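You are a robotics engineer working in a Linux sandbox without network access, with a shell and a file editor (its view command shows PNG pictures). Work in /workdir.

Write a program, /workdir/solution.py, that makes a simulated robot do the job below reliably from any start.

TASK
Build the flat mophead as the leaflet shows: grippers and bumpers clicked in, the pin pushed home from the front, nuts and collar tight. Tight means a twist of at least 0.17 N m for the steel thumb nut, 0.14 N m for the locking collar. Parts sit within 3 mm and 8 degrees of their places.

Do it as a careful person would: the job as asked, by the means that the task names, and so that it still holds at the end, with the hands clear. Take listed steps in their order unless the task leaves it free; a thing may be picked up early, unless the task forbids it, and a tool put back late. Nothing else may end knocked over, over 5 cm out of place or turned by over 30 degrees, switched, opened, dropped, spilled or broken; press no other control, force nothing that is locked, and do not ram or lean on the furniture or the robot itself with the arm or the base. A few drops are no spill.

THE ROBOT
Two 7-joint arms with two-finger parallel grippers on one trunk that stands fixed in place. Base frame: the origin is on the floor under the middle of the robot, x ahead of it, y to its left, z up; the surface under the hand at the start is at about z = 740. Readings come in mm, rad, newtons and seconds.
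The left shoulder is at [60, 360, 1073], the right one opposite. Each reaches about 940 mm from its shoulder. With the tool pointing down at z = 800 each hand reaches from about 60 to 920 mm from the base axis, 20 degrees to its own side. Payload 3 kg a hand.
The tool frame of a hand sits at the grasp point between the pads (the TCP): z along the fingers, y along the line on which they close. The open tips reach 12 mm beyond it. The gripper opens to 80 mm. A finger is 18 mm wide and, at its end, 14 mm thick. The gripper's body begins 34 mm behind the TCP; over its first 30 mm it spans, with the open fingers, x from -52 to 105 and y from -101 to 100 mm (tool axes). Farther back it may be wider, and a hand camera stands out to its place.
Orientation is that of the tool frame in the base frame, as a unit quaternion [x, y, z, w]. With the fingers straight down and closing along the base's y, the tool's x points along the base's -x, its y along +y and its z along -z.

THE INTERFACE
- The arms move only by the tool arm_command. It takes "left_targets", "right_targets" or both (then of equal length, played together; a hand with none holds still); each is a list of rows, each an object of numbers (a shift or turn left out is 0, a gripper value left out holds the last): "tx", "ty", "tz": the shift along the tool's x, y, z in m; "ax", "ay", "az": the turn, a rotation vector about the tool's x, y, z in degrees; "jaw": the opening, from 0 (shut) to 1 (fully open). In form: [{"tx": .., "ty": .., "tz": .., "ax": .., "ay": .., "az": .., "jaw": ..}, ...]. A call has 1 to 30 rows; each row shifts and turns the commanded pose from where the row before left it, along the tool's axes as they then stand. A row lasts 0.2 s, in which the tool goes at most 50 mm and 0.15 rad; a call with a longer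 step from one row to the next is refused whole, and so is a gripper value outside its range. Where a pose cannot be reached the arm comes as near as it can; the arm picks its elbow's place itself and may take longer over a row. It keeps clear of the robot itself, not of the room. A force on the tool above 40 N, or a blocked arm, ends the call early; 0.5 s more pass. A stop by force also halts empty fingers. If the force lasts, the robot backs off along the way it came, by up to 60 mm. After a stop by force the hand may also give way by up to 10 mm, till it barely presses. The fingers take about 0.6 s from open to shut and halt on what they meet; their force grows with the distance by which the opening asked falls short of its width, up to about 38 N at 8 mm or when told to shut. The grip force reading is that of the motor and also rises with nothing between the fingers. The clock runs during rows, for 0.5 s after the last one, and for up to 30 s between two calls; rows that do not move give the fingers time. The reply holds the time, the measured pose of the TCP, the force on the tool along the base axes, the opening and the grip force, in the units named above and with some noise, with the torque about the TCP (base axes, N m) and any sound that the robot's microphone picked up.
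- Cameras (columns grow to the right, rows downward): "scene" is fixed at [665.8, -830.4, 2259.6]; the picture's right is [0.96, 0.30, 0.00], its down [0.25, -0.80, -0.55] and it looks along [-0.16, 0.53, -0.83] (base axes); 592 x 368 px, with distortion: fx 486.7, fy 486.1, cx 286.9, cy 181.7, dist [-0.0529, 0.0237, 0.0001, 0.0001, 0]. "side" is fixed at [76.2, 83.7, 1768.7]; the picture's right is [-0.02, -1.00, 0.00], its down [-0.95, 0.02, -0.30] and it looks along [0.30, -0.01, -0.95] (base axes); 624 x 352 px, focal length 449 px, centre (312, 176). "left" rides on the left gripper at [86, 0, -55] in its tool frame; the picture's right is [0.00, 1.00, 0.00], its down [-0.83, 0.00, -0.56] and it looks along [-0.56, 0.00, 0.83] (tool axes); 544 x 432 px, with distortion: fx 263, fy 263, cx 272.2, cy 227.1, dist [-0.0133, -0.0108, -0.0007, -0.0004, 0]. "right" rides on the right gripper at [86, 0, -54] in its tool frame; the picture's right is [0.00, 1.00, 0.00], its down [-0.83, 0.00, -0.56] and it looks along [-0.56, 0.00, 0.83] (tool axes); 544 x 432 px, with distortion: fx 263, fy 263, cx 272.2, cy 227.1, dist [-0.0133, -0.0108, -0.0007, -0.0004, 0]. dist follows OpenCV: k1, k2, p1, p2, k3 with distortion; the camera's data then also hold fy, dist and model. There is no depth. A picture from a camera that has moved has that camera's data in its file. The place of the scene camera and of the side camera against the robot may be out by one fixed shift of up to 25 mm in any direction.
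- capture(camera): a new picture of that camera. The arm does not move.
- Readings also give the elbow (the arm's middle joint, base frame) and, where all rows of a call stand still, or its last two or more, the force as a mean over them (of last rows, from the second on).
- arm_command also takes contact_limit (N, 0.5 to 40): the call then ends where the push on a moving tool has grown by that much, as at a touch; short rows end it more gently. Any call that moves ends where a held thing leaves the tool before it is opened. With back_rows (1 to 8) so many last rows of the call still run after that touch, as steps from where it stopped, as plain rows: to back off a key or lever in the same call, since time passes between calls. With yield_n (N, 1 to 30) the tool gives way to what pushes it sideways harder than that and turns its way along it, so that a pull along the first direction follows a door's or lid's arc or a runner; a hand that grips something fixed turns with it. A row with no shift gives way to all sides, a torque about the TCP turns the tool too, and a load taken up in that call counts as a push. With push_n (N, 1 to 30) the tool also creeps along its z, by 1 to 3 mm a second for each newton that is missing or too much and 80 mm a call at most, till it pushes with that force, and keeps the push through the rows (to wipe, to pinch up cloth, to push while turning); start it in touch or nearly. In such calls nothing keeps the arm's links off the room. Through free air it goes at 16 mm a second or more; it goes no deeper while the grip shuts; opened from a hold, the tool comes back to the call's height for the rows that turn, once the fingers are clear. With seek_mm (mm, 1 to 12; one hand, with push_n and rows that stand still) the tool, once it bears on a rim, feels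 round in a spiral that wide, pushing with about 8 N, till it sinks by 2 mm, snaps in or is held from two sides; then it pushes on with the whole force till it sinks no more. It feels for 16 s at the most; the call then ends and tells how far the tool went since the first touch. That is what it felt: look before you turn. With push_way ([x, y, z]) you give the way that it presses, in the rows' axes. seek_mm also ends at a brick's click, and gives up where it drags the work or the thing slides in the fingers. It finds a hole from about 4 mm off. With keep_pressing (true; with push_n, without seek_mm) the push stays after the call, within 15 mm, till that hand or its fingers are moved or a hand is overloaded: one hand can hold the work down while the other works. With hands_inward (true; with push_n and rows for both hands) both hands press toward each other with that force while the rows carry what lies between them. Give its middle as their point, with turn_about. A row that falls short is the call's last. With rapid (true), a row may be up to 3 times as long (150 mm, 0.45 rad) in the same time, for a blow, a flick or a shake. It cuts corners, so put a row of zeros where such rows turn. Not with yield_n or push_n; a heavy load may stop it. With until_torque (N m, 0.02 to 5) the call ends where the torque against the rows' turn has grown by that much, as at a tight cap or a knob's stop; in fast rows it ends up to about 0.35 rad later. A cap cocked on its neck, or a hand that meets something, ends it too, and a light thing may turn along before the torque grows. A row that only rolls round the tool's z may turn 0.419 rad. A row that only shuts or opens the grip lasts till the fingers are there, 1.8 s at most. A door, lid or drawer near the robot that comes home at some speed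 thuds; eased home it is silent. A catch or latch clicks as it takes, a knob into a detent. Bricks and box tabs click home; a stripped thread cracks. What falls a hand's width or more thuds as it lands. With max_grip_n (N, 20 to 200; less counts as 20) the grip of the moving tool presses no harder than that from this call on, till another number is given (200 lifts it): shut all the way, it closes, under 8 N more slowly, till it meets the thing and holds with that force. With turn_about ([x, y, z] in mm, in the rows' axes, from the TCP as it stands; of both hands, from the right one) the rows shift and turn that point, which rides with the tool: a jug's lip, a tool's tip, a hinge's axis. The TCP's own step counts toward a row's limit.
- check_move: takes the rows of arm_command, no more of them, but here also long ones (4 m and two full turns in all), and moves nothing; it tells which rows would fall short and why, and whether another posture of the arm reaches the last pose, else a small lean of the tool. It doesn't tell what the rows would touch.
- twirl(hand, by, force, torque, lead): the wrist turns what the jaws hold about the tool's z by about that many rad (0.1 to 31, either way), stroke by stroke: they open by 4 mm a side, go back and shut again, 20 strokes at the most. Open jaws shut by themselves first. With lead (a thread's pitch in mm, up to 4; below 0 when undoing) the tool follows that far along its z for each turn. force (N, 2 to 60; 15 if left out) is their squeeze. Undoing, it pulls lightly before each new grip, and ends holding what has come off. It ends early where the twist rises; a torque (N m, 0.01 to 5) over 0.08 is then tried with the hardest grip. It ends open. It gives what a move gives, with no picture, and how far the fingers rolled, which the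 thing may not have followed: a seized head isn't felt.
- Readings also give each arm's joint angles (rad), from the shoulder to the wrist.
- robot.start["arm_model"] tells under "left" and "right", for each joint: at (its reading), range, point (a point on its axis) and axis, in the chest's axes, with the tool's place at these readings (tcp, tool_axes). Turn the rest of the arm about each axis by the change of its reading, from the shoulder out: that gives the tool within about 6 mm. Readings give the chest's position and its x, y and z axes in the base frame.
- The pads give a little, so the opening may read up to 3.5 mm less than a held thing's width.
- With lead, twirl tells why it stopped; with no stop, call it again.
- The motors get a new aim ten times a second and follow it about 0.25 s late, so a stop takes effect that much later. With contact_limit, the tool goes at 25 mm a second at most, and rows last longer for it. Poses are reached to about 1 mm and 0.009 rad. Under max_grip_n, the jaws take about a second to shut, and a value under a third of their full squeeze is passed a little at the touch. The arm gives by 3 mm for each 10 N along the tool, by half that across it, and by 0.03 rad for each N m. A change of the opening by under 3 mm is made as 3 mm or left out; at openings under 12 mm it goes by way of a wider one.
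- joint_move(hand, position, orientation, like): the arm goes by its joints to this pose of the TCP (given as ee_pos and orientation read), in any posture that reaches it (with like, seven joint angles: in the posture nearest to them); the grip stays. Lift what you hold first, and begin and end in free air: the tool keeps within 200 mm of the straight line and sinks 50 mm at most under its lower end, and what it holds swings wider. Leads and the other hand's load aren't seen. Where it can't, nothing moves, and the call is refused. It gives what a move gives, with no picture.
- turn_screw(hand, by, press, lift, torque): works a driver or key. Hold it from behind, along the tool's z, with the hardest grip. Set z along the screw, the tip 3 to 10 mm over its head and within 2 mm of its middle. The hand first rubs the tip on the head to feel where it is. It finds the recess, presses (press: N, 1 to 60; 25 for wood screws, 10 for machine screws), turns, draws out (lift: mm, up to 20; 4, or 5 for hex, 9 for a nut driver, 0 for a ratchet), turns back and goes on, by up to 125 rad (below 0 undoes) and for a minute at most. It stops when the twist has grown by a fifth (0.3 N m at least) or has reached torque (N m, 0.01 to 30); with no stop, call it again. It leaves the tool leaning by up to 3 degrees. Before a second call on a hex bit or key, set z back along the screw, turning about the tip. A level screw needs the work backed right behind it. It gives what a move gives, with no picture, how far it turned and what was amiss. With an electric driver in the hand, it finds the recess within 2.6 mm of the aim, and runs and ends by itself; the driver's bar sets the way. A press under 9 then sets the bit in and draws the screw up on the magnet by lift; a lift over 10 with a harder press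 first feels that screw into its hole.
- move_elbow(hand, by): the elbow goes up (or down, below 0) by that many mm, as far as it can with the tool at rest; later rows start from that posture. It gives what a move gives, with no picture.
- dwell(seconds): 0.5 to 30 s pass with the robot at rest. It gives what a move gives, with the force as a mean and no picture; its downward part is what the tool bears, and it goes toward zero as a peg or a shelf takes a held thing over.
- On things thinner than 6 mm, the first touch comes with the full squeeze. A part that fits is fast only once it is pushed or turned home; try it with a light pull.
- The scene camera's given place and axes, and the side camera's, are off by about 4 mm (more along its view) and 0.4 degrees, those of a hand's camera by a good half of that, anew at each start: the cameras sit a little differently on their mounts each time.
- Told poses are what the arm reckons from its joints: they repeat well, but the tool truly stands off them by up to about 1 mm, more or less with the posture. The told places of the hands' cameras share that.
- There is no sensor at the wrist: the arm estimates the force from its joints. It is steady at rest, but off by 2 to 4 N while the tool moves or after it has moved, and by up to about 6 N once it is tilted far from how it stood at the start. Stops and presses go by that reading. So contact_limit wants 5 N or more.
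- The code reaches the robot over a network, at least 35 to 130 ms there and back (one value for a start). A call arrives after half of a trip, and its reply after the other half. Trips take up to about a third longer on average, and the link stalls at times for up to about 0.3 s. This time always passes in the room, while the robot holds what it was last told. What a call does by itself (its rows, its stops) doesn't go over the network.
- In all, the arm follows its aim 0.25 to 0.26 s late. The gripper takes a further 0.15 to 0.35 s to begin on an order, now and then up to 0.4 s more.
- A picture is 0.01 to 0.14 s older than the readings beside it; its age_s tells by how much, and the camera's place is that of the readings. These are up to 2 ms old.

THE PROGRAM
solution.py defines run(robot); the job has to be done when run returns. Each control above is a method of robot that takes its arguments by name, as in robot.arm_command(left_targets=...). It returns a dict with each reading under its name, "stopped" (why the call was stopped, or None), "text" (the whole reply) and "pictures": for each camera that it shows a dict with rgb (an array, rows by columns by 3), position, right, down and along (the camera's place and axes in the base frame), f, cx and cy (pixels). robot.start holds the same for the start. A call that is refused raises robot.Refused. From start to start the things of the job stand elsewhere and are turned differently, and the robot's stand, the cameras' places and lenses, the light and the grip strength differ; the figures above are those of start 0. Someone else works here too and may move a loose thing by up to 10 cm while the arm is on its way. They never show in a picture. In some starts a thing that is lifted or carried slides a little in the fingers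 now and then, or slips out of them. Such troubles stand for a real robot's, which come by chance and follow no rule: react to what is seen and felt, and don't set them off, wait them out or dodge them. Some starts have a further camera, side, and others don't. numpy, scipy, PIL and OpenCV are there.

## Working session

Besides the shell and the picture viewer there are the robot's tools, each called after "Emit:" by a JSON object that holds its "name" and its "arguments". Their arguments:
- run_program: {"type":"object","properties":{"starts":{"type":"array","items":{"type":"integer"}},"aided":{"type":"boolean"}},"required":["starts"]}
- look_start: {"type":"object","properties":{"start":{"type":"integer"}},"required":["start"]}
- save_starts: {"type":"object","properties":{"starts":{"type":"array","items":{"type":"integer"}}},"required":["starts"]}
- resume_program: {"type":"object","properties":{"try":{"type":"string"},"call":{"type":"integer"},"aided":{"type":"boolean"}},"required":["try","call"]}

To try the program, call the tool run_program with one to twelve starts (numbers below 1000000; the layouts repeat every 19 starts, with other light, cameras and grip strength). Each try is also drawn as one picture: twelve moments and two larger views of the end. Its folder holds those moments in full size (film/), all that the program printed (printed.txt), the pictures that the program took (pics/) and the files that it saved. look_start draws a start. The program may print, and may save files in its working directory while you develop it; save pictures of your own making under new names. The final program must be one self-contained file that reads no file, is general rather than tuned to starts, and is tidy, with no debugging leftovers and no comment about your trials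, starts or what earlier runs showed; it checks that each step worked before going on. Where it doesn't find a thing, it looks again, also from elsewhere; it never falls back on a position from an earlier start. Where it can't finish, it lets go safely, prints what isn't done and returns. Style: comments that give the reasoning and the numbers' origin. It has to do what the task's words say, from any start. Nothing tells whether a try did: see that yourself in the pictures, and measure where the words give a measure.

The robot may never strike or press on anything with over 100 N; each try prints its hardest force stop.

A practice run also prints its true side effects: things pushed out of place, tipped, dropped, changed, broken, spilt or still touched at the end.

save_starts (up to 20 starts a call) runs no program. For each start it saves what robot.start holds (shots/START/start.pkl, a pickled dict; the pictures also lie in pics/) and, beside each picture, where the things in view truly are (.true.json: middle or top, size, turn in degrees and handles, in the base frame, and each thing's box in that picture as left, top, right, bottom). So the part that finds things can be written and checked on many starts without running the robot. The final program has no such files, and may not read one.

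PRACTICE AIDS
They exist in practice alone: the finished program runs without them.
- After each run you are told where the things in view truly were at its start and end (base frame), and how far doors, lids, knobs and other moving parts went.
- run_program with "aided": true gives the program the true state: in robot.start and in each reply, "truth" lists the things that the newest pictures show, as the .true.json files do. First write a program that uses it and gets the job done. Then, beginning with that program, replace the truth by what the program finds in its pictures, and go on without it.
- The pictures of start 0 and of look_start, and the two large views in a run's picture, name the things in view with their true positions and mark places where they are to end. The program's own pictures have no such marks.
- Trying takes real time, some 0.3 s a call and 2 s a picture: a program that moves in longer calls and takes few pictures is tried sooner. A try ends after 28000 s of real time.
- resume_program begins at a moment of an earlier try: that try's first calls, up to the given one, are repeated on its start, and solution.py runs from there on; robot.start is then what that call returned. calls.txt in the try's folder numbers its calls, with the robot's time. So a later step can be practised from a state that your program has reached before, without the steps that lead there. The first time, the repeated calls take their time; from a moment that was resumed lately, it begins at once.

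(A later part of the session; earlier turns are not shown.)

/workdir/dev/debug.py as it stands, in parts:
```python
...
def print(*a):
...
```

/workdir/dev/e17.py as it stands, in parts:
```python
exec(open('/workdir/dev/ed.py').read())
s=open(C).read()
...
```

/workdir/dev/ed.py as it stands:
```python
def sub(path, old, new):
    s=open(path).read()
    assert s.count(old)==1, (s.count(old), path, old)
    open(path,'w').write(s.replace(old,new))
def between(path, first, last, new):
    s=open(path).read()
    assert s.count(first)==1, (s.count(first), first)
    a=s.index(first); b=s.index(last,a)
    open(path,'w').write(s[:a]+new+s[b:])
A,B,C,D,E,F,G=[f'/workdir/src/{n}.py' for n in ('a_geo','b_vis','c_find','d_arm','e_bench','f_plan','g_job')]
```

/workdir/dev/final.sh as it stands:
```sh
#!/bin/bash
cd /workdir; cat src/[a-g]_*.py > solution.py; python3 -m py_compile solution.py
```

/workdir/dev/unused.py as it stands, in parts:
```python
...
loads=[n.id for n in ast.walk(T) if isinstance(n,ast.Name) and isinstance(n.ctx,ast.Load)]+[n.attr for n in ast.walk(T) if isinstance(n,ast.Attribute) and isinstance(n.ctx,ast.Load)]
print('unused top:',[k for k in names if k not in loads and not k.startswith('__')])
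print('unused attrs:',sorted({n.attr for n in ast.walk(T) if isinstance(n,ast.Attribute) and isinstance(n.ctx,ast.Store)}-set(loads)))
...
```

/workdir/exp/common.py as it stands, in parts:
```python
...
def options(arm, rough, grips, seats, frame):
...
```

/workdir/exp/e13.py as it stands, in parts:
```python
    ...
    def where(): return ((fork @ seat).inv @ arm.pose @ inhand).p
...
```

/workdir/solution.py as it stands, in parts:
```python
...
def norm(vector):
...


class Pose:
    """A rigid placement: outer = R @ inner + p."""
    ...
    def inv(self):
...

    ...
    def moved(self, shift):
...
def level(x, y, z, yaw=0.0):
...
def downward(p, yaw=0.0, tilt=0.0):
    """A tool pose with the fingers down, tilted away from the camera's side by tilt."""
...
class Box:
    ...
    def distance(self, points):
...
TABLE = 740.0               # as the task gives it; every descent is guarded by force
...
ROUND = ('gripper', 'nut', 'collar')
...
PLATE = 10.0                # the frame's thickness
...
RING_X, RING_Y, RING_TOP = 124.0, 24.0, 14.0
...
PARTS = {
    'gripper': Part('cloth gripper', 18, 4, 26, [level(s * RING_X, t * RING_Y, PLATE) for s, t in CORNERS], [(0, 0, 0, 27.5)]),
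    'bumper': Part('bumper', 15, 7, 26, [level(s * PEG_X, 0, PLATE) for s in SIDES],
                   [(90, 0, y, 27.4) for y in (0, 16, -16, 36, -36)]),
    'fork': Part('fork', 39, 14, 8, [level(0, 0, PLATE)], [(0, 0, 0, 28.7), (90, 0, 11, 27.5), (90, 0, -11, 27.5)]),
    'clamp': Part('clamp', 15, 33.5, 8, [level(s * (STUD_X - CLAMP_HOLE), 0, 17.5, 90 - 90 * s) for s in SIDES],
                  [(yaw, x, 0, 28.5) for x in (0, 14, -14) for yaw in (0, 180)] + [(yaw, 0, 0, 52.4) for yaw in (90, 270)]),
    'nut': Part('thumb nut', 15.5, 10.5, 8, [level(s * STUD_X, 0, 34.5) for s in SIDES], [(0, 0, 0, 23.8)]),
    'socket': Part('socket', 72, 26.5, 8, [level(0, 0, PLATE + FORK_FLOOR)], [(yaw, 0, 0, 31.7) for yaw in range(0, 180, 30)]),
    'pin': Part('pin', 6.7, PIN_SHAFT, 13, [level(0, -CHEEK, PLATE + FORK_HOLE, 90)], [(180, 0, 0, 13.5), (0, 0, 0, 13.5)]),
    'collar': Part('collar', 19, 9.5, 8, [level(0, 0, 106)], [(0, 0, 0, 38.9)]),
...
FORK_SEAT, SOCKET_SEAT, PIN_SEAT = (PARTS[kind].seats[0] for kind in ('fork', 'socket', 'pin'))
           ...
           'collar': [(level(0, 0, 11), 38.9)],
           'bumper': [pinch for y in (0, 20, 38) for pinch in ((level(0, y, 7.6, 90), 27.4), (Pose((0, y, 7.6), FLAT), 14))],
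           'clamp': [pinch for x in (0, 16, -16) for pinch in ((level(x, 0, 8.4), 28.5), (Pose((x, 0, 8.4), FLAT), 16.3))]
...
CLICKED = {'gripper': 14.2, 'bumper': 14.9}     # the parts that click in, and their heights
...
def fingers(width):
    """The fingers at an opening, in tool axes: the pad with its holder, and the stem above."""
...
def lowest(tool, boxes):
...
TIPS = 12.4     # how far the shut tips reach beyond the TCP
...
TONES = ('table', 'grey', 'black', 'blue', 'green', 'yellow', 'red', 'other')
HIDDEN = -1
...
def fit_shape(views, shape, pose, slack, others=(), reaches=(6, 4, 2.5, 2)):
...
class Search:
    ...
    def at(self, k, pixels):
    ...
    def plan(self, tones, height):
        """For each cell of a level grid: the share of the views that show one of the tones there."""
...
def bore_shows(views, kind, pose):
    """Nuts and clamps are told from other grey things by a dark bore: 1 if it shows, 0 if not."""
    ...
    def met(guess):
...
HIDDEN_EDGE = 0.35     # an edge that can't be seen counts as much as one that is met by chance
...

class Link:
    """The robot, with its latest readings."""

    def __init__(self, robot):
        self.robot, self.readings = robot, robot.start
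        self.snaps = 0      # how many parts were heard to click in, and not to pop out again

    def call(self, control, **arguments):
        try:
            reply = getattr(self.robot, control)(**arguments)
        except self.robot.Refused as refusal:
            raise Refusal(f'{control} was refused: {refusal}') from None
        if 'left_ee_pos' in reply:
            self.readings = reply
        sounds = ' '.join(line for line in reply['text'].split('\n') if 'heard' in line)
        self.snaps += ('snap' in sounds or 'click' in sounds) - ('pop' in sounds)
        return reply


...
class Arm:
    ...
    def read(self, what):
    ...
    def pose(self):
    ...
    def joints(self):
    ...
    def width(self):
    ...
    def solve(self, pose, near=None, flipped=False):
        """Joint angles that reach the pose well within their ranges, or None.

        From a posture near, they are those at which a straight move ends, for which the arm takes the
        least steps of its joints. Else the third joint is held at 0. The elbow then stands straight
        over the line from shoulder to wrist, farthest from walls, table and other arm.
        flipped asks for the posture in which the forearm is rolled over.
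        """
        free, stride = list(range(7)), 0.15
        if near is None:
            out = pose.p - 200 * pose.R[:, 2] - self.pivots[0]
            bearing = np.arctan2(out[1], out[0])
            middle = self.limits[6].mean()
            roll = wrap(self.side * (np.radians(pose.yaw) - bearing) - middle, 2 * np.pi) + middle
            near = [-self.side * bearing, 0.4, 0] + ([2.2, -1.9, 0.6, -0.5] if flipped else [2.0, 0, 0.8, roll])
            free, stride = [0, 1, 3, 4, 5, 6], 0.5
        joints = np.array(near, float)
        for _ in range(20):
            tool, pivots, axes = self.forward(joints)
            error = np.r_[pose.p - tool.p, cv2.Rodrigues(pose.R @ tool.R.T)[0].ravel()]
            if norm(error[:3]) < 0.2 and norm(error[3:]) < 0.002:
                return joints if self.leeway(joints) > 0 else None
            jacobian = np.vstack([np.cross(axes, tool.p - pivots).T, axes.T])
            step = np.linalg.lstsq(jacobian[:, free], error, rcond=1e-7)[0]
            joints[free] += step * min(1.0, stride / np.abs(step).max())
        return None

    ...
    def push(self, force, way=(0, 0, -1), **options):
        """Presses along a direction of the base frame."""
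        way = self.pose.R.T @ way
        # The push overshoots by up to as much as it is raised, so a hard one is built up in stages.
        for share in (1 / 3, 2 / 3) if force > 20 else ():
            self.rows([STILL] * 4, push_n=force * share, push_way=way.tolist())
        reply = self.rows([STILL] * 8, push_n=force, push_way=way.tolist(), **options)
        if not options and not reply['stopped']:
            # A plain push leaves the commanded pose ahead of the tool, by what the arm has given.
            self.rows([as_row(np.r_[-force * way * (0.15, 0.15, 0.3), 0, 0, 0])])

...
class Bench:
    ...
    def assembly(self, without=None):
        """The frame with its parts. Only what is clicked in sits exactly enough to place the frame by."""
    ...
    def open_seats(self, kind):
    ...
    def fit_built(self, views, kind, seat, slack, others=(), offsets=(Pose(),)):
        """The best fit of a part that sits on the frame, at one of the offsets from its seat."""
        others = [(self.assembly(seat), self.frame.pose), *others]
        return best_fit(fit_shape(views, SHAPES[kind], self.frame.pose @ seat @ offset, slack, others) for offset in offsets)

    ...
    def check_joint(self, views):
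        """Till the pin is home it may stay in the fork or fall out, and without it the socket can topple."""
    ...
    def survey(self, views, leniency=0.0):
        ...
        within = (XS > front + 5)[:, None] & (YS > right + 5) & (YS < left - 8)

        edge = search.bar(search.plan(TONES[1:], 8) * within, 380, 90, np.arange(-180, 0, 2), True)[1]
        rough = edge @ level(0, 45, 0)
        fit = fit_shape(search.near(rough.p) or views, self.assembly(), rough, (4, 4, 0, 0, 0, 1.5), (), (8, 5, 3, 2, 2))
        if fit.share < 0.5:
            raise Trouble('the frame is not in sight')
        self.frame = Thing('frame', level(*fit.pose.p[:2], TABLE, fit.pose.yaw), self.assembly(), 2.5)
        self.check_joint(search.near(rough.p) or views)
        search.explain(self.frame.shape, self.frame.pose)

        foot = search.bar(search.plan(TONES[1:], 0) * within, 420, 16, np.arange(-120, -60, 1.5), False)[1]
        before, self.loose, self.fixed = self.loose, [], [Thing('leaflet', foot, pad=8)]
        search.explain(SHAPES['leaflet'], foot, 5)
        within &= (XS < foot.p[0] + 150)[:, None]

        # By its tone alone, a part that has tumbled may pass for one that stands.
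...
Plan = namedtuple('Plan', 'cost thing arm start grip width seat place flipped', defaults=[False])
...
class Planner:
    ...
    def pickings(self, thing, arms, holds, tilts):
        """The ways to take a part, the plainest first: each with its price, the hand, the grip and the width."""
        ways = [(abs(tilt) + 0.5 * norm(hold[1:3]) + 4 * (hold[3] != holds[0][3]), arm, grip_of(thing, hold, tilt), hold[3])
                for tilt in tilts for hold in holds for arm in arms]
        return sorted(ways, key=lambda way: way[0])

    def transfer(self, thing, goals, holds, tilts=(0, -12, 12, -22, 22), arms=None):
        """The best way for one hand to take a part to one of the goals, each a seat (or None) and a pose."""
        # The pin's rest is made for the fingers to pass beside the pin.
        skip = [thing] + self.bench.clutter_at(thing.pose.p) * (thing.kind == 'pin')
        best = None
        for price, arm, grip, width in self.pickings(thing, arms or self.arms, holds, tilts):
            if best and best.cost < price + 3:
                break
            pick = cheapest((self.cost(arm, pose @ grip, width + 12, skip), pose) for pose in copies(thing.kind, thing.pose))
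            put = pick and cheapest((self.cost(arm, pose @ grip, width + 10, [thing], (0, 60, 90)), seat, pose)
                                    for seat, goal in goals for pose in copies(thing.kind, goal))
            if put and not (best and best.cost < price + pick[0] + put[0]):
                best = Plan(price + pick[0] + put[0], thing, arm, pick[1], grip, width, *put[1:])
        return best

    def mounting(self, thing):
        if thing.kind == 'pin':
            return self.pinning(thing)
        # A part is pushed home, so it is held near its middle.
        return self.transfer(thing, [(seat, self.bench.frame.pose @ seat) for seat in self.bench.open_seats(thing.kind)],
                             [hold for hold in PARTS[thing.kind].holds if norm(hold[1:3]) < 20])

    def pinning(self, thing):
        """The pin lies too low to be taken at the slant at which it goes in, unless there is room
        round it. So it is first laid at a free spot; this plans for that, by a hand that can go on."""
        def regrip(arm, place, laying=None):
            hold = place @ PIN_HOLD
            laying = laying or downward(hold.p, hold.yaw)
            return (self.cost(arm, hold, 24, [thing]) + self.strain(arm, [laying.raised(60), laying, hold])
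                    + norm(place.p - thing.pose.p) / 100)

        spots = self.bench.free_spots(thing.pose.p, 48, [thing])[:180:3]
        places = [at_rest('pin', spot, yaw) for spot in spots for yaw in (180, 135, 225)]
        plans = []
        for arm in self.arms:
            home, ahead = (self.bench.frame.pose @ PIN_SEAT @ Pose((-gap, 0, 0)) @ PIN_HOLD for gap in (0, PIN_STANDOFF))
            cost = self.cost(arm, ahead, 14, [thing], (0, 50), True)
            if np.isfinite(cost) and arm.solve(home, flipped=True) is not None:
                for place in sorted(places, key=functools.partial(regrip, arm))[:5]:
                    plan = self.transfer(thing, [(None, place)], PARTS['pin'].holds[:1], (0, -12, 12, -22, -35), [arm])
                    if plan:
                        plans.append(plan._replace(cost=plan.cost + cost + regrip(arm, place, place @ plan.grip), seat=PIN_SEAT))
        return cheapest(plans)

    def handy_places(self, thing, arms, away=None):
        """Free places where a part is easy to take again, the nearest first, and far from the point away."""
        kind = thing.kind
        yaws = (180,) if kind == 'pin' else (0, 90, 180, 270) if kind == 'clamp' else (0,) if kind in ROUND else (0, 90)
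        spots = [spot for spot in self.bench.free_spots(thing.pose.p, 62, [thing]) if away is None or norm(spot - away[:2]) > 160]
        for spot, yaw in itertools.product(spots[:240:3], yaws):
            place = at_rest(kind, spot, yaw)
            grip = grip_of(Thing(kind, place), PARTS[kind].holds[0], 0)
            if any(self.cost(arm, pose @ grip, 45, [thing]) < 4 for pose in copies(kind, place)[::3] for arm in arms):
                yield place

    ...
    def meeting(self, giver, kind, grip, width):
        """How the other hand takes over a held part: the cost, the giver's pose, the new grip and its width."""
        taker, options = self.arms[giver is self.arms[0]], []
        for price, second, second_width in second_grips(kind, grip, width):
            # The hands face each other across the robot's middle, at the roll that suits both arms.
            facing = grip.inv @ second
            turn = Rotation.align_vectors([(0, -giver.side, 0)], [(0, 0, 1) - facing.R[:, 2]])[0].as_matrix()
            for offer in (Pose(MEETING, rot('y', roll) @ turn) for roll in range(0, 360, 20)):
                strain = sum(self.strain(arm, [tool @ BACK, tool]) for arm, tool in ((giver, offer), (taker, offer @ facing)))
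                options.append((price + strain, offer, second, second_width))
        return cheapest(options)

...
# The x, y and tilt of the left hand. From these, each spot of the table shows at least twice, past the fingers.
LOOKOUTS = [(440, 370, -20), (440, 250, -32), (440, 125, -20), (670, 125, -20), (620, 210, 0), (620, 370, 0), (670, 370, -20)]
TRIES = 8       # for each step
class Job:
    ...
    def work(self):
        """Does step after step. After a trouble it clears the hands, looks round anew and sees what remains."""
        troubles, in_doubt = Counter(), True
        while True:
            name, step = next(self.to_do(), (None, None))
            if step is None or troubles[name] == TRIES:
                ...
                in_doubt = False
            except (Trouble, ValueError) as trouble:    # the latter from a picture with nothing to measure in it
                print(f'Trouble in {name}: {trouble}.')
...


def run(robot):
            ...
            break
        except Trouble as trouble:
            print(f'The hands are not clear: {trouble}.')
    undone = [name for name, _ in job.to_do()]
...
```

```bash
cd /workdir && cp solution.py /tmp/before.py && cat > /tmp/e.py <<'E'
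import glob
F={f[13]:f for f in glob.glob('/workdir/src/*.py')}
L={k:open(f).read().split('\n') for k,f in F.items()}
def brk(ref,at,indent):
    k,n=ref[0],int(ref[1:])-1; l=L[k][n]; i=l.index(at)
    L[k][n]=l[:i].rstrip()+'\n'+' '*indent+l[i:]
def put(ref,text): L[ref[0]][int(ref[1:])-1]=text.strip('\n')
brk('a303','[(0, 0, 0, 27.5)]',20)
brk('a308','+ [(yaw, 0, 0, 52.4)',18)
brk('a310','[(yaw, 0, 0, 31.7)',19)
brk('a311','[(180, 0, 0',16)
brk('a320','for pinch in',22)
brk('a321','for pinch in',21)
put('b70',"""
                tones = [TONES.index(tone) for tone in tests]
                self._maps[name] = np.select(list(tests.values()), tones, TONES.index('other'))""")
put('c32',"""
        middle = pose(points.mean(0)) - camera
        radius = np.linalg.norm(points - points.mean(0), axis=1).max() + grow + 10""")
put('c74',"""
        mask = ((self.plan(tones, 10) > 0.45) & within).astype(np.uint8)
        mask = cv2.morphologyEx(mask, cv2.MORPH_OPEN, np.ones((2, 2)))""")
put('c272','''        """The share of the shape's edges that lie on steps in the pictures at the best shift, and that pose."""''')
put('c283',"""
                hidden = self.at(self.views.index(view), pixels) == HIDDEN
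                met.append(np.where(hidden, HIDDEN_EDGE, np.clip(step, 0, 1)))""")
brk('c298','for yaw in',24)
put('d114',"""
        ends = np.minimum(joints - self.limits[:, 0], self.limits[:, 1] - joints)
        return min(ends.min() - 0.04, joints[3] - 0.7)""")
brk('e77','for offset in',24)
put('e81',"""
        offsets = [Pose((-out, 0, 0)) for out in range(0, 20, 4)]
        return self.fit_built(views, 'pin', PIN_SEAT, (3, 1, 1, 0, 0.3, 0.3), (), offsets)""")
put('e108',"""
        near = search.near(rough.p) or views
        fit = fit_shape(near, self.assembly(), rough, (4, 4, 0, 0, 0, 1.5), (), (8, 5, 3, 2, 2))""")
put('e159',"""
                bore = bore_shows(search.near(fit.pose.p) or search.views, kind, fit.pose)
                shown = np.array([fit.share, likeness, bore])""")
put('e174',"""
            spot = [(*middle[:2], TABLE + 10)]
            merit -= 0.17 * any(thing.shape[0].distance(thing.pose.inv(spot)) < 4 for thing in holders)""")
put('e199',"""
            far = norm((points[0] - view.camera.p)[:2]) > 260
            if thing.kind in ('nut', 'clamp', 'pin') or seen.mean() < 0.7 or far:""")
put('f71','''    """The handiest plain grips on a part that another hand holds, each with a price and a width."""''')
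put('f120',"        # Joints near their ends count, a twisted wrist, and an elbow that swings out over a straight wrist.")
brk('f125','arm, grip_of',17)
brk('f137','for pose in',28)
put('f148',"""
        goals = [(seat, self.bench.frame.pose @ seat) for seat in self.bench.open_seats(thing.kind)]
        return self.transfer(thing, goals, [hold for hold in PARTS[thing.kind].holds if norm(hold[1:3]) < 20])""")
assert 'norm(hold[1:3]) < 20' in L['f'][148]; L['f'][148]=None
brk('f164','for gap in',27)
put('f170',"""
                        whole = plan.cost + cost + regrip(arm, place, place @ plan.grip)
                        plans.append(plan._replace(cost=whole, seat=PIN_SEAT))""")
brk('f177','if away is None',17)
put('f194',"""
            from_above = pitch > 40 and pose.R[2] @ grip.R[:, 2] < 0
            if from_above and roll < 22 and lowest(pose @ grip, fingers(width + 12)) > TABLE + 3.5:""")
brk('f223','for share in',27)
put('f228',"""
                    grip = thing.pose.inv @ tool
                    plans.append(Plan(cost, thing, arm, thing.pose, grip, 0, None, thing.pose.moved(shift)))""")
brk('f239','for arm, tool in',29)
brk('f259','if norm(',18)
brk('f279','for place in',28)
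put('f304',"""
                cost = costs[first - np.arange(steps + 1)].max() + 3 * (8 - steps)
                options.append((cost, arm, yaws[first], 20 * steps))""")
brk('g11','(670, 125',12)
put('g93',"""
            guess = frame.pose @ level(*shift)
            return fit_shape([view], frame.shape, guess, (3, 3, 1.5, 0.3, 0.3, 1), others, (8, 5, 3, 2))""")
put('g351',"""
        slack = (2, 2, 2, 1, 1, 2 * (kind not in ROUND))
        fit = self.bench.fit_built([view], kind, seat, slack, offsets=[seat.inv @ expected])""")
put('g475',"""
        spot = frame((-arm.side * RING_X, RING_Y, PLATE + CLICKED['gripper'] + TIPS))
        top = downward(spot, frame.yaw + 90 - arm.side * 140)""")
brk('g507','for arm in',24)
brk('g543','for k in',21)
for k,f in F.items(): open(f,'w').write('\n'.join(l for l in L[k] if l is not None))
exec(open('/workdir/dev/ed.py').read())
sub(E,"self.check_joint(search.near(rough.p) or views)","self.check_joint(near)")
sub(D,'''class Link:''','''# Beside the troubles that are foreseen, a picture with nothing to measure in it makes the numerics fail.
MISHAPS = (Trouble, ValueError, IndexError, cv2.error)


class Link:''')
sub(G,"except (Trouble, ValueError) as trouble:    # the latter from a picture with nothing to measure in it","except MISHAPS as trouble:")
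sub(G,"""        except Trouble as trouble:
            print(f'The hands""","""        except MISHAPS as trouble:
            print(f'The hands""")
E
python3 /tmp/e.py && dev/final.sh && awk 'length>120' solution.py | wc -l && python3 dev/unused.py && diff /tmp/before.py solution.py | grep '^>' | cut -c1-125 | head -90
```

```text
0
unused top: ['run']
unused attrs: []
outline 118 {'eye'}
enter 191 {'eye', 'grow'}
outline 194 {'eye'}
undefined: set()
trailing ws: [] triple blank: 0
>     'gripper': Part('cloth gripper', 18, 4, 26, [level(s * RING_X, t * RING_Y, PLATE) for s, t in CORNERS],
>                     [(0, 0, 0, 27.5)]),
>                   [(yaw, x, 0, 28.5) for x in (0, 14, -14) for yaw in (0, 180)]
>                   + [(yaw, 0, 0, 52.4) for yaw in (90, 270)]),
>     'socket': Part('socket', 72, 26.5, 8, [level(0, 0, PLATE + FORK_FLOOR)],
>                    [(yaw, 0, 0, 31.7) for yaw in range(0, 180, 30)]),
>     'pin': Part('pin', 6.7, PIN_SHAFT, 13, [level(0, -CHEEK, PLATE + FORK_HOLE, 90)],
>                 [(180, 0, 0, 13.5), (0, 0, 0, 13.5)]),
>            'bumper': [pinch for y in (0, 20, 38)
>                       for pinch in ((level(0, y, 7.6, 90), 27.4), (Pose((0, y, 7.6), FLAT), 14))],
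>            'clamp': [pinch for x in (0, 16, -16)
>                      for pinch in ((level(x, 0, 8.4), 28.5), (Pose((x, 0, 8.4), FLAT), 16.3))]
>                 tones = [TONES.index(tone) for tone in tests]
>                 self._maps[name] = np.select(list(tests.values()), tones, TONES.index('other'))
>         middle = pose(points.mean(0)) - camera
>         radius = np.linalg.norm(points - points.mean(0), axis=1).max() + grow + 10
>         mask = ((self.plan(tones, 10) > 0.45) & within).astype(np.uint8)
>         mask = cv2.morphologyEx(mask, cv2.MORPH_OPEN, np.ones((2, 2)))
>         """The share of the shape's edges that lie on steps in the pictures at the best shift, and that pose."""
>                 hidden = self.at(self.views.index(view), pixels) == HIDDEN
>                 met.append(np.where(hidden, HIDDEN_EDGE, np.clip(step, 0, 1)))
>                 ways = [self.slide_edges(views[:3], shape, level(*spot, yaw) @ rest, shifts)
>                         for yaw in range(0, period, 12)]
> # Beside the troubles that are foreseen, a picture with nothing to measure in it makes the numerics fail.
> MISHAPS = (Trouble, ValueError, IndexError, cv2.error)
> 
> 
>         ends = np.minimum(joints - self.limits[:, 0], self.limits[:, 1] - joints)
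>         return min(ends.min() - 0.04, joints[3] - 0.7)
>         return best_fit(fit_shape(views, SHAPES[kind], self.frame.pose @ seat @ offset, slack, others)
>                         for offset in offsets)
>         offsets = [Pose((-out, 0, 0)) for out in range(0, 20, 4)]
>         return self.fit_built(views, 'pin', PIN_SEAT, (3, 1, 1, 0, 0.3, 0.3), (), offsets)
>         near = search.near(rough.p) or views
>         fit = fit_shape(near, self.assembly(), rough, (4, 4, 0, 0, 0, 1.5), (), (8, 5, 3, 2, 2))
>         self.check_joint(near)
>                 bore = bore_shows(search.near(fit.pose.p) or search.views, kind, fit.pose)
>                 shown = np.array([fit.share, likeness, bore])
>             spot = [(*middle[:2], TABLE + 10)]
>             merit -= 0.17 * any(thing.shape[0].distance(thing.pose.inv(spot)) < 4 for thing in holders)
>             far = norm((points[0] - view.camera.p)[:2]) > 260
>             if thing.kind in ('nut', 'clamp', 'pin') or seen.mean() < 0.7 or far:
>     """The handiest plain grips on a part that another hand holds, each with a price and a width."""
>         # Joints near their ends count, a twisted wrist, and an elbow that swings out over a straight wrist.
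>         ways = [(abs(tilt) + 0.5 * norm(hold[1:3]) + 4 * (hold[3] != holds[0][3]),
>                  arm, grip_of(thing, hold, tilt), hold[3])
>             pick = cheapest((self.cost(arm, pose @ grip, width + 12, skip), pose)
>                             for pose in copies(thing.kind, thing.pose))
>         goals = [(seat, self.bench.frame.pose @ seat) for seat in self.bench.open_seats(thing.kind)]
>         return self.transfer(thing, goals, [hold for hold in PARTS[thing.kind].holds if norm(hold[1:3]) < 20])
>             home, ahead = (self.bench.frame.pose @ PIN_SEAT @ Pose((-gap, 0, 0)) @ PIN_HOLD
>                            for gap in (0, PIN_STANDOFF))
>                         whole = plan.cost + cost + regrip(arm, place, place @ plan.grip)
>                         plans.append(plan._replace(cost=whole, seat=PIN_SEAT))
>         spots = [spot for spot in self.bench.free_spots(thing.pose.p, 62, [thing])
>                  if away is None or norm(spot - away[:2]) > 160]
>             from_above = pitch > 40 and pose.R[2] @ grip.R[:, 2] < 0
>             if from_above and roll < 22 and lowest(pose @ grip, fingers(width + 12)) > TABLE + 3.5:
>                 room = sum(outline.distance(thing.pose.inv(others - share * shift)).min(initial=30)
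>                            for share in (0.3, 1))
>                     grip = thing.pose.inv @ tool
>                     plans.append(Plan(cost, thing, arm, thing.pose, grip, 0, None, thing.pose.moved(shift)))
>                 strain = sum(self.strain(arm, [tool @ BACK, tool])
>                              for arm, tool in ((giver, offer), (taker, offer @ facing)))
>         others = [other for other in others
>                   if norm(other.pose.p - thing.pose.p) < (130 if other.kind == 'socket' else 90)]
>             best = cheapest((self.cost(arm, place.raised(6) @ arm.inhand.inv, arm.width + 10), place)
>                             for place in places)
>                 cost = costs[first - np.arange(steps + 1)].max() + 3 * (8 - steps)
>                 options.append((cost, arm, yaws[first], 20 * steps))
> LOOKOUTS = [(440, 370, -20), (440, 250, -32), (440, 125, -20),
>             (670, 125, -20), (620, 210, 0), (620, 370, 0), (670, 370, -20)]
>             guess = frame.pose @ level(*shift)
>             return fit_shape([view], frame.shape, guess, (3, 3, 1.5, 0.3, 0.3, 1), others, (8, 5, 3, 2))
>         slack = (2, 2, 2, 1, 1, 2 * (kind not in ROUND))
>         fit = self.bench.fit_built([view], kind, seat, slack, offsets=[seat.inv @ expected])
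>         spot = frame((-arm.side * RING_X, RING_Y, PLATE + CLICKED['gripper'] + TIPS))
>         top = downward(spot, frame.yaw + 90 - arm.side * 140)
>         best = cheapest((self.planner.cost(arm, before, 30, [self.bench.frame], (0, 50), True), arm)
>                         for arm in self.arms)
>             names = [f'{part.name} {k + 1}' if len(part.seats) > 1 else f'the {part.name}'
>                      for k in range(len(part.seats))]
>             except MISHAPS as trouble:
>         except MISHAPS as trouble:
```

```bash
cd /workdir && cp -r src keep/src_054 && cp solution.py keep/final_054.py && md5sum solution.py
```

```text
adb8d0ab58cbbf611f21abb1d1d686f2  solution.py
```

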